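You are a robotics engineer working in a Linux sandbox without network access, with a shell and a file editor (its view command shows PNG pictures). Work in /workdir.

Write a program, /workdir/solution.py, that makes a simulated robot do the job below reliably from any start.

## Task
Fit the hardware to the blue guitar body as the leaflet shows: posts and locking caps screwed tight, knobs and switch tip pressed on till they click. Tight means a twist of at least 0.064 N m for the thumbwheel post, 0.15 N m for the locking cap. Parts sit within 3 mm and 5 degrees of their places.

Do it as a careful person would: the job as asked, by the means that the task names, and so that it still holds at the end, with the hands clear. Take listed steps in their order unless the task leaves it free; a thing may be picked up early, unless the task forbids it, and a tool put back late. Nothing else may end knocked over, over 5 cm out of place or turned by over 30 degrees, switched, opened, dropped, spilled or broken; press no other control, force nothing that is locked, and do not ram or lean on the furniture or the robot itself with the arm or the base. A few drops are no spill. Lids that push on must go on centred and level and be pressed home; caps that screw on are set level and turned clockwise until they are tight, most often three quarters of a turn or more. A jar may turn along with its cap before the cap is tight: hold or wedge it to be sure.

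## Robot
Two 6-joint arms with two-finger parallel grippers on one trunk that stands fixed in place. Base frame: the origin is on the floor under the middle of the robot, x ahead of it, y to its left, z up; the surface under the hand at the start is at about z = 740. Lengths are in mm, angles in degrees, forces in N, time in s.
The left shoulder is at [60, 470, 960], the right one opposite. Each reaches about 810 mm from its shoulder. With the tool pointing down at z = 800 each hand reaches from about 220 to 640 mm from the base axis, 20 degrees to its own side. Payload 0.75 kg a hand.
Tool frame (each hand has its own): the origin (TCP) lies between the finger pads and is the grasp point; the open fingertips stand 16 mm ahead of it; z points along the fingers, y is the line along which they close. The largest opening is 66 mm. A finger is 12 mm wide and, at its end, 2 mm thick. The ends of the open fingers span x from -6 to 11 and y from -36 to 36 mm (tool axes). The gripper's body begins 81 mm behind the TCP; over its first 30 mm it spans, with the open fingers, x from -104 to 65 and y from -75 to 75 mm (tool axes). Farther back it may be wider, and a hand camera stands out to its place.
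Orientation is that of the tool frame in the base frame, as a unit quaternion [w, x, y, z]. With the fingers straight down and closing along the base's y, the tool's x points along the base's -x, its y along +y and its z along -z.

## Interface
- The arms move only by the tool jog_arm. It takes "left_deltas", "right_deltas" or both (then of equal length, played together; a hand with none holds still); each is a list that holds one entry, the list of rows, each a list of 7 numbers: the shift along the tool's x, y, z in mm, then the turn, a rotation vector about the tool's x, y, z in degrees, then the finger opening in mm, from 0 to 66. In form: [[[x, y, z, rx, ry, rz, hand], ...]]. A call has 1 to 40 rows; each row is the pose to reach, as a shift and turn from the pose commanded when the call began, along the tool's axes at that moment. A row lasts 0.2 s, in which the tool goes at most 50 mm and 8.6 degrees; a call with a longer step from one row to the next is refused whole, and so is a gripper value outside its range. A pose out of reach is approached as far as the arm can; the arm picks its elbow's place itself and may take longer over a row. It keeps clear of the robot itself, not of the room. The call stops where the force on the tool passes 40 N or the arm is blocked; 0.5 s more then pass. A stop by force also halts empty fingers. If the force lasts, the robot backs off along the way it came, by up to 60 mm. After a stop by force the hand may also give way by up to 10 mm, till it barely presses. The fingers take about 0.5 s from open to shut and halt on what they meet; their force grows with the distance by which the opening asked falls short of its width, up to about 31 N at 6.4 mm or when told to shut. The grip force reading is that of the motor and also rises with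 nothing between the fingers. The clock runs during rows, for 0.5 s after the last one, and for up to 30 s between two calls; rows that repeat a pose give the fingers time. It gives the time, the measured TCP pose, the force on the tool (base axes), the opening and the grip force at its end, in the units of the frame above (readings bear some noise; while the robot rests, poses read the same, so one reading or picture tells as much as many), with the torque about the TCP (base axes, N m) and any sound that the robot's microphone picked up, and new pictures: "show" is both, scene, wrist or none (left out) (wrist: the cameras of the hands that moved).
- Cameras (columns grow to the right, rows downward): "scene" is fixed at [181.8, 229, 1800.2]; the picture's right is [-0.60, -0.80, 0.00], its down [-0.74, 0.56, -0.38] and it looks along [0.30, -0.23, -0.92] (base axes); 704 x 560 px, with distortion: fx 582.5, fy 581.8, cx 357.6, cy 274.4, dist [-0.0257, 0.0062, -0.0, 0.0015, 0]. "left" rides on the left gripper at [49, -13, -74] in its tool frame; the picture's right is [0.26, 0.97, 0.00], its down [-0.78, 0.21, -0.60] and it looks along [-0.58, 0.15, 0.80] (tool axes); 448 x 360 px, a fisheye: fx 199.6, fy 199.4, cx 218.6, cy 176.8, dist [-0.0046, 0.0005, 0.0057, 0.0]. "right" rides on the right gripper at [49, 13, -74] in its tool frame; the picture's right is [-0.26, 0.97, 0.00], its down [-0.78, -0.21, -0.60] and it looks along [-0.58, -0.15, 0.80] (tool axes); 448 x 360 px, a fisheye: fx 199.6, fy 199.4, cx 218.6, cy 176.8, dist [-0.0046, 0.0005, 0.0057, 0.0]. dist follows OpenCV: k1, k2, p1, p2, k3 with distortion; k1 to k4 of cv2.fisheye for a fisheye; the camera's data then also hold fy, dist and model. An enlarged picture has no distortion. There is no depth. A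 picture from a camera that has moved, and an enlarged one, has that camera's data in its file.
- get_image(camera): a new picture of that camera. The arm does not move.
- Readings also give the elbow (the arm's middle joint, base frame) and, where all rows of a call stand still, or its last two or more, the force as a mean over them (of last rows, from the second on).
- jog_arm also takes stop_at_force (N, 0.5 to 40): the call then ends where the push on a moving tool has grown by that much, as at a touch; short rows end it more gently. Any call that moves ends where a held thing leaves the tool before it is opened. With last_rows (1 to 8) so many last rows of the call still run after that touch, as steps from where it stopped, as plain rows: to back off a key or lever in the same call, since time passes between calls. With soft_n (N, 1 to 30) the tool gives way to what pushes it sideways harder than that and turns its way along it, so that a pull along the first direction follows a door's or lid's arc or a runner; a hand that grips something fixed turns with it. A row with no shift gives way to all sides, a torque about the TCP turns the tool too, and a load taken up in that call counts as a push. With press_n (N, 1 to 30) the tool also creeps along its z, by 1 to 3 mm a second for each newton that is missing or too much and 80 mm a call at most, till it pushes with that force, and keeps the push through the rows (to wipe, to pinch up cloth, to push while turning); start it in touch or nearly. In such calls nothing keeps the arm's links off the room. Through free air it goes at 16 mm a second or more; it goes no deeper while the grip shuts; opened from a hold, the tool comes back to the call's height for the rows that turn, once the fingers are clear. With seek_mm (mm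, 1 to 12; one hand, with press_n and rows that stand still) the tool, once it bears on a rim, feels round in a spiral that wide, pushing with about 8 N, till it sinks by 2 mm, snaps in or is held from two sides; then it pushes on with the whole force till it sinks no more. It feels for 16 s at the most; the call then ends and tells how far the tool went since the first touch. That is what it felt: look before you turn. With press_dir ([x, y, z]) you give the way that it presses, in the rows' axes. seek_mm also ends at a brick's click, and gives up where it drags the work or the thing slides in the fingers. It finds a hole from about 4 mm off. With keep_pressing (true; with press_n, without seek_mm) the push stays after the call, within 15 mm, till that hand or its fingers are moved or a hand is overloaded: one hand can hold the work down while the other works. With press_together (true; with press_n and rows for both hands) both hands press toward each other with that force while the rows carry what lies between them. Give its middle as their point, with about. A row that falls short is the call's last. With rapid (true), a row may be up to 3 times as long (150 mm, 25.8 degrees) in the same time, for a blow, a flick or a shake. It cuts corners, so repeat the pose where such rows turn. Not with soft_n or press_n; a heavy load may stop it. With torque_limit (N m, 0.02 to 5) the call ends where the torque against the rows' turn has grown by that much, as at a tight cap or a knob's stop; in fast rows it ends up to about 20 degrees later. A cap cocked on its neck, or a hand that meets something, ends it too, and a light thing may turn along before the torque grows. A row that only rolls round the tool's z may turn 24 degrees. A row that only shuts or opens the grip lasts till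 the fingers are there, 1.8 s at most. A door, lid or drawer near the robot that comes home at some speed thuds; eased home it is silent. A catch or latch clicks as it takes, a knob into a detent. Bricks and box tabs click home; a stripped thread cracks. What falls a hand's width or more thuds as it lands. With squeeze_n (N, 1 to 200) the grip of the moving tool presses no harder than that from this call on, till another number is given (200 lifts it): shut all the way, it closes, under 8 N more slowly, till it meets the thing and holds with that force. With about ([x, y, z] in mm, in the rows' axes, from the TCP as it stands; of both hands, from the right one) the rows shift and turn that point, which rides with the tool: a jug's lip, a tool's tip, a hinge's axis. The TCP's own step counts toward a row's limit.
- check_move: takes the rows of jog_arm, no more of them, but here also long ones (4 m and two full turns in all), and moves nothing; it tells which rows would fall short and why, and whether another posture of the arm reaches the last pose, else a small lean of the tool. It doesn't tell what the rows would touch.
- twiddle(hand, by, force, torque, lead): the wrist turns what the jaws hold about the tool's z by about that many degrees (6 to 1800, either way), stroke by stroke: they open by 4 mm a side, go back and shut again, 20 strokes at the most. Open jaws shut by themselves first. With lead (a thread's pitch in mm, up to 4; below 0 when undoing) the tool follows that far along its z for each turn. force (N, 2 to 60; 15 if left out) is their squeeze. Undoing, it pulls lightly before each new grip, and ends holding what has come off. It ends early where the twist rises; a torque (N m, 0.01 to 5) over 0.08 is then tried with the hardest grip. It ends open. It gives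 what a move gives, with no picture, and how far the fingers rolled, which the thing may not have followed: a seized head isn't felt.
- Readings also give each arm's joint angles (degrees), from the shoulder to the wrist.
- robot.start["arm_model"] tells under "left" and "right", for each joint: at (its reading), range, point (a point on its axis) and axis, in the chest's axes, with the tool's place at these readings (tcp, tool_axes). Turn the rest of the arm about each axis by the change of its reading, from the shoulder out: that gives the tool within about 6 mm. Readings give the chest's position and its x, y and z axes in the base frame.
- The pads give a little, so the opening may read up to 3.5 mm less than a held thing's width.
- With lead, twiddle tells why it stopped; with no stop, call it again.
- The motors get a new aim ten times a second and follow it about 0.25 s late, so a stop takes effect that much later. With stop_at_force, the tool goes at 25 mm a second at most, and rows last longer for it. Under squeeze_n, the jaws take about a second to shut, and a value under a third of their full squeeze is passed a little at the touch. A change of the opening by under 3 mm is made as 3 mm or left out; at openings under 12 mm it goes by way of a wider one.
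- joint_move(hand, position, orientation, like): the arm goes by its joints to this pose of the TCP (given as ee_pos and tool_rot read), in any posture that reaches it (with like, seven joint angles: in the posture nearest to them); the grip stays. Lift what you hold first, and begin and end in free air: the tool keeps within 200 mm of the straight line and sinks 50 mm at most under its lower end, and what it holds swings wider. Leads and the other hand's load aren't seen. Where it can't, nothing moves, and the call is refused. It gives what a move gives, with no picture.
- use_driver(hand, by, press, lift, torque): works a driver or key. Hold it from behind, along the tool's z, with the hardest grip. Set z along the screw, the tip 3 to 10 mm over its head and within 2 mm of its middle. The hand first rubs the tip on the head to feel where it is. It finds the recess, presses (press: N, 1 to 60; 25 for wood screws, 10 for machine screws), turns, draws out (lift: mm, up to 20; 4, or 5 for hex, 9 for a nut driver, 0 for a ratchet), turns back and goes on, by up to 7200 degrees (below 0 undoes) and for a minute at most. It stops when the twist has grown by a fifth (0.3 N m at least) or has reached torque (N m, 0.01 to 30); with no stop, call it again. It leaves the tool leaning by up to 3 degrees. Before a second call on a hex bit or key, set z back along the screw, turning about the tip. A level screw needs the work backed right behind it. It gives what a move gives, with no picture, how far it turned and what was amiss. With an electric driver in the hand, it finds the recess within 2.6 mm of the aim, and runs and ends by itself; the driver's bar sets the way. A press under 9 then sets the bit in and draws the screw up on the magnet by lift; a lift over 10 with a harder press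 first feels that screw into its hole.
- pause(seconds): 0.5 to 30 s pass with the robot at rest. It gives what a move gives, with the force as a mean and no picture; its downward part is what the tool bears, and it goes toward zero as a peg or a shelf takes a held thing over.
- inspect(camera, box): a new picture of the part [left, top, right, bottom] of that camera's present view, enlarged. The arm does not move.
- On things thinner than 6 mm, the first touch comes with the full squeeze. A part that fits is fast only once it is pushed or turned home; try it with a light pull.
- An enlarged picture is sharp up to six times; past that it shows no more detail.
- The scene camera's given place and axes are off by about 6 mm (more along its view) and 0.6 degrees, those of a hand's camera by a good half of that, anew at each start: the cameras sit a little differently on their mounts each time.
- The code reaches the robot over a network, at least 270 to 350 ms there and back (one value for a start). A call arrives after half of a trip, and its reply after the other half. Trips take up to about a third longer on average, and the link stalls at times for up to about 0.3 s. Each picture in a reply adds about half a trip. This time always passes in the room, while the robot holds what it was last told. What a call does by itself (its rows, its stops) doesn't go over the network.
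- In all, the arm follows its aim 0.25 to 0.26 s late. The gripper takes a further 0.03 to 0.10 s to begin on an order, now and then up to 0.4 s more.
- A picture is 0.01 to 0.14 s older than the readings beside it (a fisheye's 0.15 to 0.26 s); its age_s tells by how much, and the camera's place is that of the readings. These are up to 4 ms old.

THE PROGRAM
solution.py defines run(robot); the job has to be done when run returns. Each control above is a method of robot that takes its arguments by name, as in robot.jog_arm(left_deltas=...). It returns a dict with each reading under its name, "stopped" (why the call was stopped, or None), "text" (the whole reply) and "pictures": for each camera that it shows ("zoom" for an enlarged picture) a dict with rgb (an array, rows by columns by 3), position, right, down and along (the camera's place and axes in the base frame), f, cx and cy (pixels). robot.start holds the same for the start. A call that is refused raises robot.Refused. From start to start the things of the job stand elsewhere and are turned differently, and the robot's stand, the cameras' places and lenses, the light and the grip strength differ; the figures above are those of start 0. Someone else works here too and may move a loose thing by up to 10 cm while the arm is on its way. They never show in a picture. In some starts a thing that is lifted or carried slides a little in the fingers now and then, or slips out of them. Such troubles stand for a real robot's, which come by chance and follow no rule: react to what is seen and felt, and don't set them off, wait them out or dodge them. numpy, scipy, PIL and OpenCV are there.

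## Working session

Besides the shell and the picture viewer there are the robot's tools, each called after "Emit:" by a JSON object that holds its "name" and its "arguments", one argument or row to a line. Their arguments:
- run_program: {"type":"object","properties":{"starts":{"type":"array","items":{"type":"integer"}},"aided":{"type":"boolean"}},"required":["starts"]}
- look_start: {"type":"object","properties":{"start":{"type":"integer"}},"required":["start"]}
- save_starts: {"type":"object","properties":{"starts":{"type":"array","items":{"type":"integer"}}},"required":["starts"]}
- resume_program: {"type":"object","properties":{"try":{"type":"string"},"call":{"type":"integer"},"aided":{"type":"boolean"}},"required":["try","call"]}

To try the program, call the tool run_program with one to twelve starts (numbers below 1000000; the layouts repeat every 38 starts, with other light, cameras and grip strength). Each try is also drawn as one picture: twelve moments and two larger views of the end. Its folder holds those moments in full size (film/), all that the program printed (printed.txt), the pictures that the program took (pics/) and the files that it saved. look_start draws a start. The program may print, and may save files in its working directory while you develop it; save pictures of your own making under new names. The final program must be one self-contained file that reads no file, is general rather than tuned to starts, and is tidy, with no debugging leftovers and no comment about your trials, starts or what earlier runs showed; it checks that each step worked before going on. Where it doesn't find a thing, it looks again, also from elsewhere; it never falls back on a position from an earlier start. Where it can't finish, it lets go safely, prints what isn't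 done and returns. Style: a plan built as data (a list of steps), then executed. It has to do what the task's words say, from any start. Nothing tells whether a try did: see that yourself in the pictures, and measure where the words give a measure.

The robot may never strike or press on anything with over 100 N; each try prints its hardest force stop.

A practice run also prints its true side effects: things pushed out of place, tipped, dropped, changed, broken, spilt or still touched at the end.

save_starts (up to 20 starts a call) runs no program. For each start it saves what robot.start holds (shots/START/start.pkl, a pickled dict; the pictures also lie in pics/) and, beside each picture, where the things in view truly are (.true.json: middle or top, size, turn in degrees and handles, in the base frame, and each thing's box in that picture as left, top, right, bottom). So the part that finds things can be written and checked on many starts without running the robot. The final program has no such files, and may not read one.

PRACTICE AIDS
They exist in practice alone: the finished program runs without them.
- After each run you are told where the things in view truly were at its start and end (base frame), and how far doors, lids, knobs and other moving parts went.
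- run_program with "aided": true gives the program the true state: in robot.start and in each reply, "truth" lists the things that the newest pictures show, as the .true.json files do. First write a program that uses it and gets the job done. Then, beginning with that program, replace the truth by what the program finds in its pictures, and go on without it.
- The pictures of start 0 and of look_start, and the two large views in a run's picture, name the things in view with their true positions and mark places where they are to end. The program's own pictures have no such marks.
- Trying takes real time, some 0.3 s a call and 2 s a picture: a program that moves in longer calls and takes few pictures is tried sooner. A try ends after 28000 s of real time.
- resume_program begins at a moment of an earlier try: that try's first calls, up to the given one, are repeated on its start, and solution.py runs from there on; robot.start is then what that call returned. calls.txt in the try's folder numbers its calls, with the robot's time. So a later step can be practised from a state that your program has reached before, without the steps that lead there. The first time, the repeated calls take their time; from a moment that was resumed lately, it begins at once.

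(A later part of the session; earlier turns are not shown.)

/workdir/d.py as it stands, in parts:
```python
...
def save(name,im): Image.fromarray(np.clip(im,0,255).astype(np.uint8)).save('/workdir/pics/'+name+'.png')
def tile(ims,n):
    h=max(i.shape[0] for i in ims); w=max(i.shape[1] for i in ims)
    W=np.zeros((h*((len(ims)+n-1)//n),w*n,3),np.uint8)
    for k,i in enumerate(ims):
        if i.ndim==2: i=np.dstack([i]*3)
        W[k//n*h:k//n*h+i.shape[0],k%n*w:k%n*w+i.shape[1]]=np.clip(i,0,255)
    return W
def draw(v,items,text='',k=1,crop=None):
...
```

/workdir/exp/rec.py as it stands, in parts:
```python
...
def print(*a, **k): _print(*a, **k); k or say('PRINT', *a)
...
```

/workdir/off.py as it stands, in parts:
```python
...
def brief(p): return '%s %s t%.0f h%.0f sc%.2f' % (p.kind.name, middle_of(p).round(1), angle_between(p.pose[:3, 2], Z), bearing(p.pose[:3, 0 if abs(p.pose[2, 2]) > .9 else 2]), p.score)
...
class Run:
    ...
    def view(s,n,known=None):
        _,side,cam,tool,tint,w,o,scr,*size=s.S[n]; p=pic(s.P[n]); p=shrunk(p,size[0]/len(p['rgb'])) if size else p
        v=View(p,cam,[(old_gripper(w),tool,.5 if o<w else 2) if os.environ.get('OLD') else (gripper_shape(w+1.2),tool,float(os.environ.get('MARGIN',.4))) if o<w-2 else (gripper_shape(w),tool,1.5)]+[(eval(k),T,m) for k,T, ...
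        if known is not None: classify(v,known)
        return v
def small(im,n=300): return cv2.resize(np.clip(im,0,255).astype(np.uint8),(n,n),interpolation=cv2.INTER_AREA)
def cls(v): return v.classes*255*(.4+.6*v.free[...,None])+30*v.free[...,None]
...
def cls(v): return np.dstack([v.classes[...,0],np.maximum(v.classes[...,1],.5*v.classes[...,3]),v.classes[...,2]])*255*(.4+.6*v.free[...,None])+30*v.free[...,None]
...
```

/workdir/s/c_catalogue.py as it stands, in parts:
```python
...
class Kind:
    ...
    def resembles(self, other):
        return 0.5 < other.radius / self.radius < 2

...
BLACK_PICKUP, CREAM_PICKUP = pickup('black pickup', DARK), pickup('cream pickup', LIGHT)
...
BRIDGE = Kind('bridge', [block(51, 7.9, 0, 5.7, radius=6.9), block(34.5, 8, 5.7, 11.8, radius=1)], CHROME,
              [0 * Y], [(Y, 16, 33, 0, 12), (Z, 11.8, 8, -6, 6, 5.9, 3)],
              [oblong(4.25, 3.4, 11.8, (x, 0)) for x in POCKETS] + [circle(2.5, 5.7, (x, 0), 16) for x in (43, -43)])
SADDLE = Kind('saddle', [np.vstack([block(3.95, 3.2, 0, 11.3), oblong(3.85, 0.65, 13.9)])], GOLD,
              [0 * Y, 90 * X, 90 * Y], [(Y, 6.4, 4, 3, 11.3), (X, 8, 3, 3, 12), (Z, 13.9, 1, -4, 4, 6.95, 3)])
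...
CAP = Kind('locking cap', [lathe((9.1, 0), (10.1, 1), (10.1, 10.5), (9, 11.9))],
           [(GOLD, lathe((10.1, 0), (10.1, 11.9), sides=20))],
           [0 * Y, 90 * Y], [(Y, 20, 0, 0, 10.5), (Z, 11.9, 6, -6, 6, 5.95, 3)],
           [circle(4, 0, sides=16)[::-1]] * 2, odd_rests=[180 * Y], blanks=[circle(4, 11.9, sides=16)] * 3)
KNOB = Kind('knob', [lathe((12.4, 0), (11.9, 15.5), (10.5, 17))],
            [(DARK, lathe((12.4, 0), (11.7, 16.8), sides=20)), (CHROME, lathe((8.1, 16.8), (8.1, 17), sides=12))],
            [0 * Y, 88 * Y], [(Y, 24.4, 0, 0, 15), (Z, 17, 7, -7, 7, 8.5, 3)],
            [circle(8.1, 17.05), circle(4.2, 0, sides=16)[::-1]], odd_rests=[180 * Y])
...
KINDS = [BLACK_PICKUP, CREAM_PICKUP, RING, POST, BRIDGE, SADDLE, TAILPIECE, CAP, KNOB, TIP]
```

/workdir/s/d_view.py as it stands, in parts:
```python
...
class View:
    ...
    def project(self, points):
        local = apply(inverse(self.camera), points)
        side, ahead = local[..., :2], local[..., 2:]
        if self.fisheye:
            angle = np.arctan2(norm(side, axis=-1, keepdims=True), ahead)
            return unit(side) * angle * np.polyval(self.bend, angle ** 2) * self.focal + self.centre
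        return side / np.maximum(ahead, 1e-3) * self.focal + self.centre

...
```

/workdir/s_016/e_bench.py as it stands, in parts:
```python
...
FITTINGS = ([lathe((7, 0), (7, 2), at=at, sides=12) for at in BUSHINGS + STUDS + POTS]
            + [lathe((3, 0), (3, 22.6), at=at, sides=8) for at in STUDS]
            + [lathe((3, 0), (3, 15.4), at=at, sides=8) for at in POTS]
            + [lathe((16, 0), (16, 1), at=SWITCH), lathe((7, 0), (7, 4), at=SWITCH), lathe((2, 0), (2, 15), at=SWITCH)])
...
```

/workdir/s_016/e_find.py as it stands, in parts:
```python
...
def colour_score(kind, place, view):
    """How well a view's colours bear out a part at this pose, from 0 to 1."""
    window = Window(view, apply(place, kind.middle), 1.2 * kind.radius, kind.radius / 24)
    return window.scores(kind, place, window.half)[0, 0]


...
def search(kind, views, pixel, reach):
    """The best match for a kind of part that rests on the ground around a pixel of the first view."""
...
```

View /workdir/pics/a.png

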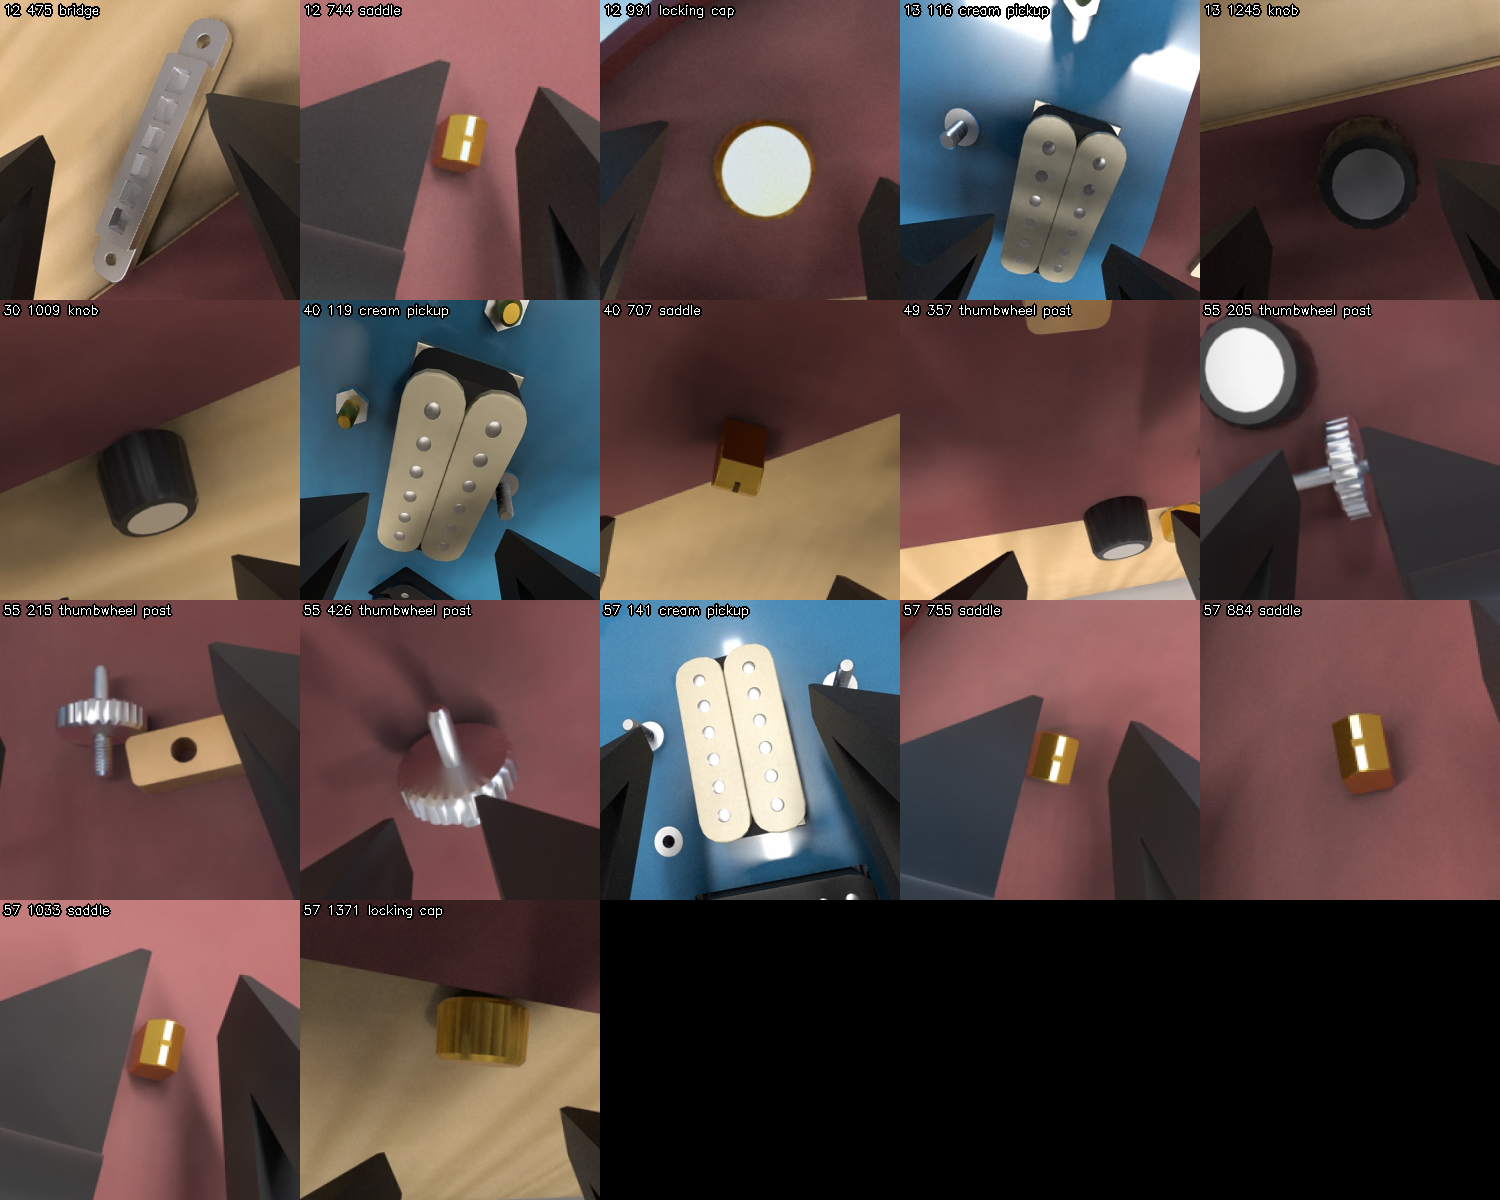

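```bash
cd /workdir; cat > t41.py <<'EOF'
from off import *
C=[('12',744,SADDLE,(-60,369.5,-37)),('12',991,CAP,(-137.9,-27.3,-38)),('13',116,CREAM_PICKUP,(-26.6,137,13)),('13',1245,KNOB,(-156.5,-313.4,-35.5)),('40',119,CREAM_PICKUP,(-72,84,13)),('40',707,SADDLE,(162,298,-37)),('57',141,CREAM_PICKUP,(-1,74,13)),('57',755,SADDLE,(-138.9,-22.5,-37)),('57',884,SADDLE,(-140,-21.6,-37)),('57',1033,SADDLE,(-59.2,369.9,-37)),('12',475,BRIDGE,(199,-299,-45))]
ims=[]
for s,n,kind,p in C:
    R=Run('016_start'+s); v=R.view(n,FITTINGS); p=np.array(p,float)
    out=[search(k,[v],v.project(p),10) for k in KINDS if kind.resembles(k)]; out.sort(key=lambda f:-f.score)
    own=next(f for f in out if f.kind is kind)
    print(s,n,[brief(f) for f in out[:2]],'own %.2f col %.2f'%(own.score,colour_score(kind,own.pose,v)))
    ims+=[small(draw(v,[(kind.shape,own.pose)]),250),small(cls(v),250)]
save('a',tile(ims,6))
EOF
python3 t41.py; cat s/e_bench.py | sed -n 1,200p
```

```text
12 744 ['thumbwheel post [ 0.   0.  13.5] t0 h0 sc0.00', 'saddle [0. 0. 7.] t0 h0 sc0.00'] own 0.00 col 0.00
12 991 ['thumbwheel post [-137.6  -26.1  -33.3] t47 h80 sc0.53', 'locking cap [-138.3  -27.2  -38.1] t0 h-1 sc0.52'] own 0.52 col 0.40
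13 116 ['black pickup [-25.9 137.4  13.2] t1 h-0 sc0.63', 'cream pickup [-25.9 137.4  13.2] t1 h-0 sc0.42'] own 0.42 col 0.23
13 1245 ['knob [-156.7 -309.5  -35.6] t180 h178 sc0.54', 'thumbwheel post [-154.5 -309.3  -33.3] t131 h21 sc0.32'] own 0.54 col 0.88
40 119 ['black pickup [-71.3  82.8  13.1] t1 h120 sc0.69', 'bridge [-76.6  69.1   5.8] t0 h120 sc0.25'] own 0.00 col 0.02
40 707 ['saddle [164.9 297.7 -38.2] t139 h-26 sc0.62', 'switch tip [165.5 296.  -37.1] t56 h142 sc0.35'] own 0.62 col 0.61
57 141 ['cream pickup [-1.7 62.8 13.2] t0 h90 sc0.34', 'bridge [12.1 82.1  5.7] t0 h98 sc0.15'] own 0.34 col 0.23
57 755 ['thumbwheel post [ 0.   0.  13.5] t0 h0 sc0.00', 'saddle [0. 0. 7.] t0 h0 sc0.00'] own 0.00 col 0.00
57 884 ['saddle [-139.5  -21.7  -37.1] t0 h150 sc0.78', 'switch tip [-140.8  -22.   -35.2] t180 h-178 sc0.47'] own 0.78 col 0.78
57 1033 ['thumbwheel post [ 0.   0.  13.5] t0 h0 sc0.00', 'saddle [0. 0. 7.] t0 h0 sc0.00'] own 0.00 col 0.00
12 475 ['tailpiece [ 196.6 -297.7  -46.5] t1 h117 sc0.53', 'bridge [ 192.  -294.4  -38. ] t8 h117 sc0.51'] own 0.51 col 0.71


# --------------------------------------------------------------------- bench

class Relief:
    """Heights over the bench, on a grid of millimetres."""

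    CORNER, SIZE = np.array([-380, -640]), (860, 1260)

    def __init__(self, heights):
        self.heights = np.array(np.broadcast_to(heights, self.SIZE), np.float32)

    def add(self, points, top=None, convex=True):
        """Raise the cells under a solid to its top."""
        cells = np.round(points[:, 1::-1] - self.CORNER[::-1]).astype(np.int32)
        low, high = np.maximum(cells.min(axis=0), 0), np.maximum(cells.max(axis=0) + 1, 0)
        patch = self.heights[low[1]:high[1], low[0]:high[0]]
        if patch.size:
            mask = np.zeros(patch.shape, np.uint8)
            cv2.fillPoly(mask, [(cv2.convexHull(cells) if convex else cells) - low], 1)
            np.maximum(patch, points[:, 2].max() if top is None else top, out=patch, where=mask > 0)

    def at(self, points):
        cells = (np.asarray(points)[..., :2] - self.CORNER + 0.5).astype(np.intp)
        return self.heights[cells[..., 0].clip(0, self.SIZE[0] - 1), cells[..., 1].clip(0, self.SIZE[1] - 1)]

    def widened(self, margin):
        return Relief(cv2.dilate(self.heights, cv2.getStructuringElement(cv2.MORPH_ELLIPSE, (2 * margin + 1,) * 2)))


GROUND = Relief(TABLE)
for solid in [MAT_BOARD, NECK_POCKET] + RACKS:
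    GROUND.add(solid)
GROUND.add(OUTLINE, 0, convex=False)
GROUND_CORE = Relief(-Relief(-GROUND.heights).widened(3).heights)
BODY_AREA = Relief(np.where(GROUND.heights > -20, 0, TABLE)).widened(3)
BODY_FACE = Relief(np.where(GROUND.heights == 0, 0, 1))
for at in CAVITIES:
    BODY_FACE.add(oblong(35.5, 19.5, 1, at))
BODY_FACE = BODY_FACE.widened(3)
SCATTER = 1.5 * np.array([X, -X, Y, -Y])
TABLE_TOP = oblong(275, 560, TABLE, (55, -10))
LEAFLET = np.array([(x, y, TABLE + z) for x, z in ((0, 0), (145, 260), (170, 0)) for y in (-212, 212)])
LEAFLET_SHAPE = Shape([LEAFLET], spacing=100)
FITTINGS = ([lathe((7, 0), (7, 2), at=at, sides=12) for at in BUSHINGS + STUDS + POTS]
            + [lathe((3, 0), (3, 22.6), at=at, sides=8) for at in STUDS]
            + [lathe((3, 0), (3, 15.4), at=at, sides=8) for at in POTS]
            + [lathe((16, 0), (16, 1), at=SWITCH), lathe((7, 0), (7, 4), at=SWITCH), lathe((2, 0), (2, 15), at=SWITCH)])


def colour_classes(rgb, light):
    """How far each pixel belongs to each colour class. The mat and the table share one tint.

    Light and dark are judged against the mat in the same picture, which lies in the same shade.
    """
    red, green, blue = cv2.split(cv2.GaussianBlur(rgb.astype(np.float32), (0, 0), 0.8) + 10)
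    cool = np.log(blue / red) - light.tint - 0.1 * ramp(red, 160, 265)
    grey = ramp(cool, 0.08, 0.24) * ramp(np.log(blue / red), 0.45, 0.25)
    yellow = ramp(cool, -0.05, -0.2) * ramp(np.log(blue / green), -0.35, -0.6) * ramp(red, 55, 80)
    pale = ramp(np.log(green * green / red / blue), 0.25, 0.33) * ramp(green, 120, 150) * ramp(blue / red, 1.2, 1)
    glare = 0.7 * ramp(green, 225, 245) * ramp(blue, 185, 205)
    gold = np.maximum.reduce([ramp(cool, -0.25, -0.45) * ramp(red, 55, 80), yellow, pale, glare])
    mat = (abs(np.log(blue / red) - light.tint) < 0.12) & (abs(np.log(blue / green)) < 0.2) & (red > 50)
    shade = green / (np.percentile(red[mat], 75) if mat.mean() > 0.05 else light.level)
    dark = np.maximum(grey * ramp(shade, 1.28, 1), ramp(np.maximum(red, blue), 60, 45))
    classes = [gold, grey * ramp(shade, 0.92, 1.2), dark, grey * ramp(green, 35, 80), np.maximum(gold, grey)]
    return np.dstack(classes).astype(np.float32)


def light_in(views):
    """How a camera's views show the mat."""
    points = np.mgrid[-160:160:8, -420:420:8, MAT:MAT + 1].reshape(3, -1).T
    points = points[GROUND.widened(30).at(points) == MAT]
    colours = np.vstack([view.sample(view.rgb, points[view.shows(points)]) for view in views]) + 10.0
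    return Light(np.median(np.log(colours[:, 2] / colours[:, 0])), np.median(colours[:, 0]))


def best_match(scores, spots, weights, headings):
    """The pose at which a pattern of weighted spots collects most from scores(points) on the table."""
    step, half = 3, 250
    cells = np.mgrid[-half:half, -half:half].transpose(1, 2, 0) * step
    image = scores(cells).astype(np.float32)
    reach = int(norm(spots, axis=1).max() / step) + 1
    results = []
    for heading in headings:
        pattern = np.zeros((2 * reach + 1,) * 2, np.float32)
        np.add.at(pattern, tuple((np.round(spots @ turn(Z * heading)[:2, :2].T / step).astype(int) + reach).T), weights)
        _, score, _, (column, row) = cv2.minMaxLoc(cv2.filter2D(image, -1, pattern, borderType=cv2.BORDER_CONSTANT))
        results.append((score / abs(weights).sum(), heading, *cells[row, column]))
    score, heading, x, y = max(results)
    return pose((x, y, 0), turn(Z * heading)), score


def find_body(view):
    """The rough pose of the blue body in a picture, and how well it matches."""
    def scores(cells):
        points = np.c_[cells.reshape(-1, 2), np.zeros(cells.size // 2)]
        colours = view.sample(view.rgb, points)
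        return ((2 * blueness(colours) - 1) * (colours.max(axis=1) > 70) * view.shows(points)).reshape(cells.shape[:2])
    spots = np.mgrid[-150:150:3, -210:210:3].reshape(2, -1).T
    spots = spots[GROUND.at(spots) == 0]
    return best_match(scores, spots, np.ones(len(spots)), range(-12, 13, 4))


def blueness(rgb):
    rgb = rgb.astype(np.float32)
    return np.clip((rgb[..., 2] - rgb[..., 0] - 8) / (rgb[..., 2] + 20) * 5, 0, 1)


def find_leaflet(views):
    """The leaflet's pose: where the bare table ends behind the mat."""
    def scores(cells):
        points = np.c_[cells.reshape(-1, 2), np.full(cells.size // 2, TABLE)]
        behind = np.flatnonzero((points[:, 0] > 172) & (points[:, 0] < 420) & (abs(points[:, 1]) < 420))
        bare, paper = np.zeros((2, len(points)))
        for view in views:
            shown = behind[view.shows(points[behind]) & (GROUND.at(view.on_level(view.project(points[behind]), 0)) < 0)]
            red, green, blue = view.sample(view.rgb, points[shown]).T + 10.0
            cool = np.log(blue / red) - view.light.tint
            bare[shown] += (abs(cool - 0.05) < 0.15) & (green > 100)
            paper[shown] += (cool > 0.25) & (green > 100)
        return np.where(bare > 0.3 * paper, -1, np.sign(paper)).reshape(cells.shape[:2])
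    spots = np.mgrid[-18:60:3, -234:235:3].reshape(2, -1).T
    inside = (spots[:, 0] >= 0) & (abs(spots[:, 1]) <= 210)
    rim = (spots[:, 0] < 18) | (abs(spots[:, 1]) > 186)
    return best_match(scores, spots[rim], np.where(inside, 1.0, -1.0)[rim], np.arange(-21, 22, 1.5))
```

View /workdir/pics/a.png

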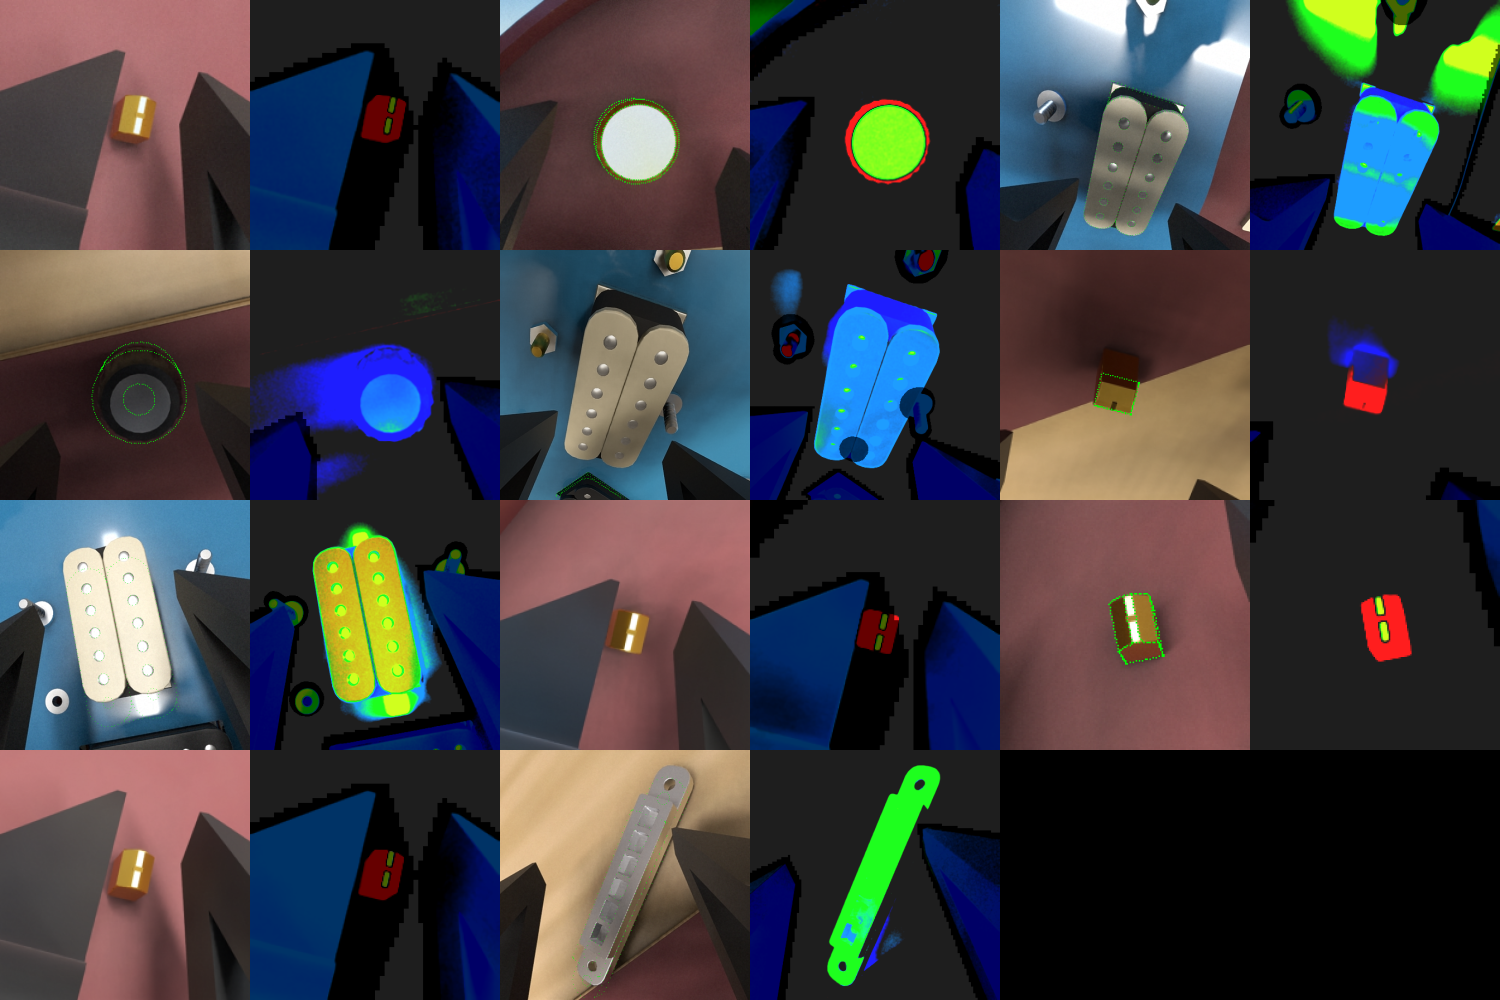

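```bash
cd /workdir; for r in 57 40; do grep -B14 -A12 "no grasp" runs/016_start$r/dev.txt | grep -v "settle\|body\| turn \|STOPPED\|mate" | cut -c1-175; echo; done; for r in 12 13 30 41 54 57; do echo == $r; grep -B7 "cannot be put" runs/016_start$r/dev.txt | grep "plan\|measure\|PRINT" | cut -c1-175; done
```

```text
[1157 2485]   sink 9.9 [-24.7   36.5   21.17] -> [-24.83  37.33  17.63] F [1.8, -1.7, 1.7]
[1158 2485]   measure 17.8 4.5 [ 0.44 -0.12  0.45 -0.39  3.18  0.77] sc 0.83 last 0.83 y 0.61 w 5.3
[1164 2495]   sink 7.2 [-25.5   42.68  20.42] -> [-25.35  43.79  14.49] F [2.3, -3.9, 0.7]
[1165 2497]   lowered 13.7 [-24.76  43.62  14.61] F [2.1, -3.0, -0.2]
[1165 2497]   sinks True [ 1.05  0.35 -3.08  0.1  -0.29 -0.19]
[1165 2497]   inserted [ 1.03  0.51 -3.17  0.01 -0.32 -0.27] z 14.6
[1169 2501]   sighted left slant 33 bearing 180 dist 134
[1169 2501]   examine saddle at (-26.25, 44) [-0.27  0.07 11.9   1.18 -0.13  0.21] sc 0.70 views 1 BEARS
[1169 2501] DONE 12 63 s
[1169 2501] STEP 13 tailpiece at (0, 92) known cckkkttt
[1169 2501] plan tailpiece [260.4 301.8 -46.5] t0 h11 sc0.50 NONE
[1169 2501] PRINT tailpiece at (0, 92): no grasp takes it to its place; looking again
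[1171 2506]   found tailpiece [262.2 296.6 -46.5] t0 h12 sc0.57
[1172 2506]   again tailpiece [260.9 296.  -46.4] t1 h12 sc0.53 [-1.24 -0.55  0.12]
[1177 2521]   study tailpiece [260.93 296.03 -46.43] 22 -> None ['tailpiece 0.40>0.25', 'bridge 0.75>0.40']
[1179 2535]   found tailpiece [262.5 298.8 -46.6] t0 h11 sc0.58
[1180 2535]   again tailpiece [262.2 298.9 -46.5] t1 h11 sc0.53 [-0.33  0.09  0.09]
[1183 2543]   study tailpiece [262.17 298.92 -46.47] 22 -> None 
[1183 2543]   hunted tailpiece 1
[1183 2543] plan tailpiece [ 173.6 -348.2  -37.3] t0 h-2 sc0.77 w 17.6 right via tailpiece [-50.  122.    6.4] t0 h-150 sc0.77 lean 38 38 tips [-0.91  0.    4.81] open 28.6
[1186 2554]   again tailpiece [ 172.4 -348.9  -37.1] t0 h-2 sc0.73 [-1.2  -0.7   0.23]
[1192 2564]   measure [-0.5   0.32 -0.16 -1.72 -0.6   1.26] sc 0.57 last 0.18 y 0.58 w 17.3

[311 731]   measure [-0.04 -0.03  0.18 -0.15 -0.13 -0.06] sc 0.65 last 0.34 y 0.45 w 45.6
[316 739]   sink 8.3 [  0.47 -88.93  14.09] -> [ -1.   -90.28   6.82] F [0.6, -0.4, -0.4]
[317 741]   lowered 0.3 [ -1.61 -90.4    0.54] F [-1.1, -1.4, -1.0]
[317 741]   sinks True [-1.54 -0.63 -9.76 -0.54  0.42 -0.29]
[317 741]   inserted [-1.54 -0.63 -9.76 -0.54  0.42 -0.29] z 0.5
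[321 748]   sighted right slant 46 bearing -60 dist 154
[321 748]   examine pickup ring at (0, -88) [-0.99 -0.53  0.29  0.54  0.25  0.29] sc 0.75 views 1 BEARS
[321 748] DONE 3 80 s
[321 748] STEP 4 thumbwheel post at (43, 44) known bcckkkppsssssstt
[321 748] plan thumbwheel post [ 192.3 -328.   -42.6] t131 h-30 sc0.65 NONE
[321 748] PRINT thumbwheel post at (43, 44): no grasp takes it to its place; looking again
[324 755]   found thumbwheel post [ 185.8 -327.9  -42.3] t48 h158 sc0.69
[328 770]   study thumbwheel post [ 185.83 -327.86  -42.26] 22 -> thumbwheel post [ 188.2 -326.6  -39.7] t44 h161 sc0.68 ['thumbwheel post 0.72>0.68', 'knob 0.38>0.33']
[328 770]   hunted thumbwheel post 2
[328 770] plan thumbwheel post [ -29.3 -353.2  -33. ] t90 h-153 sc0.65 w 22.0 right final lean -45 45 tips [-3.54  0.   12.09] open 33.0
[330 782]   again thumbwheel post [ -32.9 -353.5  -32.9] t90 h-154 sc0.72 [-3.52 -0.25  0.08]
[339 798]   measure [-0.42 -0.02  0.63  1.37  0.76  1.59] sc 0.41 last 0.33 y 0.45 w 20.4
[341 807]   measure [ 0.41 -0.04 -0.55 -0.74  0.73 -0.98] sc 0.63 last 0.36 y 0.45 w 20.4

== 12
[201 430] plan thumbwheel post [   7.7 -315.   -33. ] t90 h95 sc0.65 w 4.0 right final lean -30 60 tips [-1.3   0.   21.75] open 12.4
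[208 445]   measure [ -21.53   -0.38  -13.25   -0.22 -178.63   -0.57] sc 0.42 last 0.51 y 0.05 w 2.8
[208 445] PRINT thumbwheel post at (43, 44): it cannot be put on as it is held; setting it aside
[1487 3223] plan knob [ 184.7 -378.1  -44. ] t0 h-3 sc0.60 w 24.4 right final lean 38 38 tips [-3.41  0.    6.34] open 32.9
[1494 3240]   measure [-0.96 -0.65  0.57 -0.88 -2.22 -1.57] sc 0.27 last 0.22 y -0.11 w 22.6
[1494 3240] PRINT knob at (-92, 128): it cannot be put on as it is held; setting it aside
== 13
[214 470] plan cream pickup [-26.1 137.2  12.5] t1 h0 sc0.62 w 38.0 right final lean -23 -23 tips [ 0.  0. 20.] open 49.0
[226 502]   measure [ 1.02 -0.26 -1.3  -0.16  0.58 -0.07] sc 0.67 last 0.66 y 0.20 w 37.4
[226 502] PRINT cream pickup at (0, -88): it cannot be put on as it is held; setting it aside
[900 1918] plan saddle [ 68.5 376.5 -37. ] t0 h9 sc0.61 w 6.4 left final lean -30 -30 tips [0.   0.   7.15] open 17.4
[908 1933]   measure [ 0.58  0.01  0.53 -0.82  2.25  0.15] sc 0.91 last 0.80 y 0.43 w 5.2
[908 1933] PRINT saddle at (-26.25, 44): it cannot be put on as it is held; setting it aside
== 30
[188 410] plan thumbwheel post [ -15.3 -256.2  -22.1] t138 h-69 sc0.59 w 22.0 right via thumbwheel post [ -74.  -230.   -33.1] t47 h150 sc0.59 lean -48 43 tips [-3.   0.  12.8
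[190 418] plan thumbwheel post [ -15.2 -259.   -21. ] t32 h-66 sc0.56 w 22.0 right final lean -7 -38 tips [-3.41  0.   11.64] open 33.0
[197 434]   measure [ 5.18 -0.22  5.67  1.26 26.49  0.35] sc 0.26 last 0.22 y 0.58 w 20.6
[197 434] PRINT thumbwheel post at (43, 44): it cannot be put on as it is held; setting it aside
== 41
[763 1632] plan saddle [-130.7  196.8  -37. ] t0 h32 sc0.77 w 6.4 right final lean 15 15 tips [0.   0.   7.15] open 17.4
[776 1658]   measure [-0.78  0.03  0.01 -0.01 -0.34 -0.28] sc 0.87 last 0.77 y 0.54 w 5.1
[778 1661]   measure [ 0.91 -0.1  -0.13  1.03 14.88 -1.85] sc 0.85 last 0.80 y 0.64 w 5.1
[778 1661] PRINT saddle at (5.25, 44): it cannot be put on as it is held; setting it aside
== 54
[381 972] plan bridge [ 172.4 -288.1  -39.3] t9 h34 sc0.73 w 16.0 right final lean -29 -38 tips [0. 0. 6.] open 27.0
[390 994]   measure [-0.02 -0.62  0.24  3.07 -0.13  2.95] sc 0.65 last 0.48 y 0.31 w 15.4
[390 994] PRINT bridge at (0, 44): it cannot be put on as it is held; setting it aside
== 57
[77 183] plan black pickup [-1.3 74.9 13.9] t0 h90 sc0.64 w 38.0 right final lean -45 -45 tips [ 1.06  0.   21.06] open 49.0
[90 210]   measure [-0.06  0.16  0.54  0.11  0.42 -0.48] sc 0.67 last 0.47 y 0.60 w 37.4
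[90 210] PRINT black pickup at (0, 0): it cannot be put on as it is held; setting it aside
[258 597] plan thumbwheel post [ 168.9 -249.2  -33.1] t91 h-154 sc0.65 w 22.0 right final lean -38 53 tips [-3.6   0.   12.56] open 33.0
[267 618]   measure [ 0.27  0.05 -0.46  0.45  2.34 -0.28] sc 0.52 last 0.27 y 0.67 w 20.4
[267 618] PRINT thumbwheel post at (43, 44): it cannot be put on as it is held; setting it aside
```

```bash
cd /workdir; ls; wc -l s/*.py; diff -rq s s_016; ls runs | tail -20
```

```text
all.pkl
b1.py
b2.py
b3.py
b4.py
b5.py
b6.py
b7.py
bl.py
bm.pkl
bm.py
bn.pkl
bn.py
build.py
cal.pkl
cal2.pkl
close.pkl
d.py
dev.py
e1.py
e2.py
e3.py
e4.py
e5.py
e6.py
ed.py
exp
fail1.pkl
fail2.pkl
g1.py
g10.py
g11.py
g12.py
g13.py
g14.py
g15.py
g16.py
g17.py
g18.py
g19.py
g2.py
g20.py
g21.py
g3.py
g4.py
g5.py
g6.py
g7.py
g8.py
g9.py
h1.py
h2.py
h3.py
h4.py
h5.py
h6.py
h7.py
h8.py
hops.py
jt.py
k1.py
k10.py
k2.py
k3.py
k4.py
k5.py
k6.py
k7.py
k8.py
k9.py
lg.py
lint.py
m1.py
m1.txt
m2.py
m2.txt
m3.py
m4.py
mkdata.py
mock.py
mt.py
o31.pkl
off.py
offs.pkl
outline.txt
outline0.npy
outline1.npy
outline2.npy
p1.py
p2.py
pics
pk.py
rp.py
runs
s
s_014
s_015
s_016
s_before10
s_before11
s_before9
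sh.py
shots
sk.py
solution.py
src
st.py
start0
t1.py
t12.py
t13.py
t14.pkl
t14.py
t15.py
t16.py
t17.py
t18.py
t19.py
t2.py
t2.txt
t20.py
t21.pkl
t21.py
t22.py
t23.py
t24.py
t25.py
t26.py
t27.py
t28.py
t29.py
t3.py
t30.py
t31.py
t32.py
t33.py
t34.py
t35.py
t36.py
t37.py
t38.py
t39.py
t40.py
t41.py
tb.py
tr.py
tr2.py
v1.py
v2.py
v3.py
v4.py
v5.py
v6.py
v7.py
views.pkl
    97 s/a_geometry.py
    97 s/b_shapes.py
   143 s/c_catalogue.py
   145 s/d_view.py
   126 s/e_bench.py
   297 s/e_find.py
   127 s/f_kinematics.py
   268 s/g_hand.py
    79 s/h_bench.py
   226 s/i_plan.py
   232 s/j_look.py
   525 s/k_work.py
  2362 total
Files s/b_shapes.py and s_016/b_shapes.py differ
Files s/c_catalogue.py and s_016/c_catalogue.py differ
Files s/d_view.py and s_016/d_view.py differ
015_start24
015_start25
015_start26
015_start27
015_start28
015_start29
015_start30
015_start31
016_start1
016_start12
016_start13
016_start30
016_start40
016_start41
016_start43
016_start49
016_start53
016_start54
016_start55
016_start57
```

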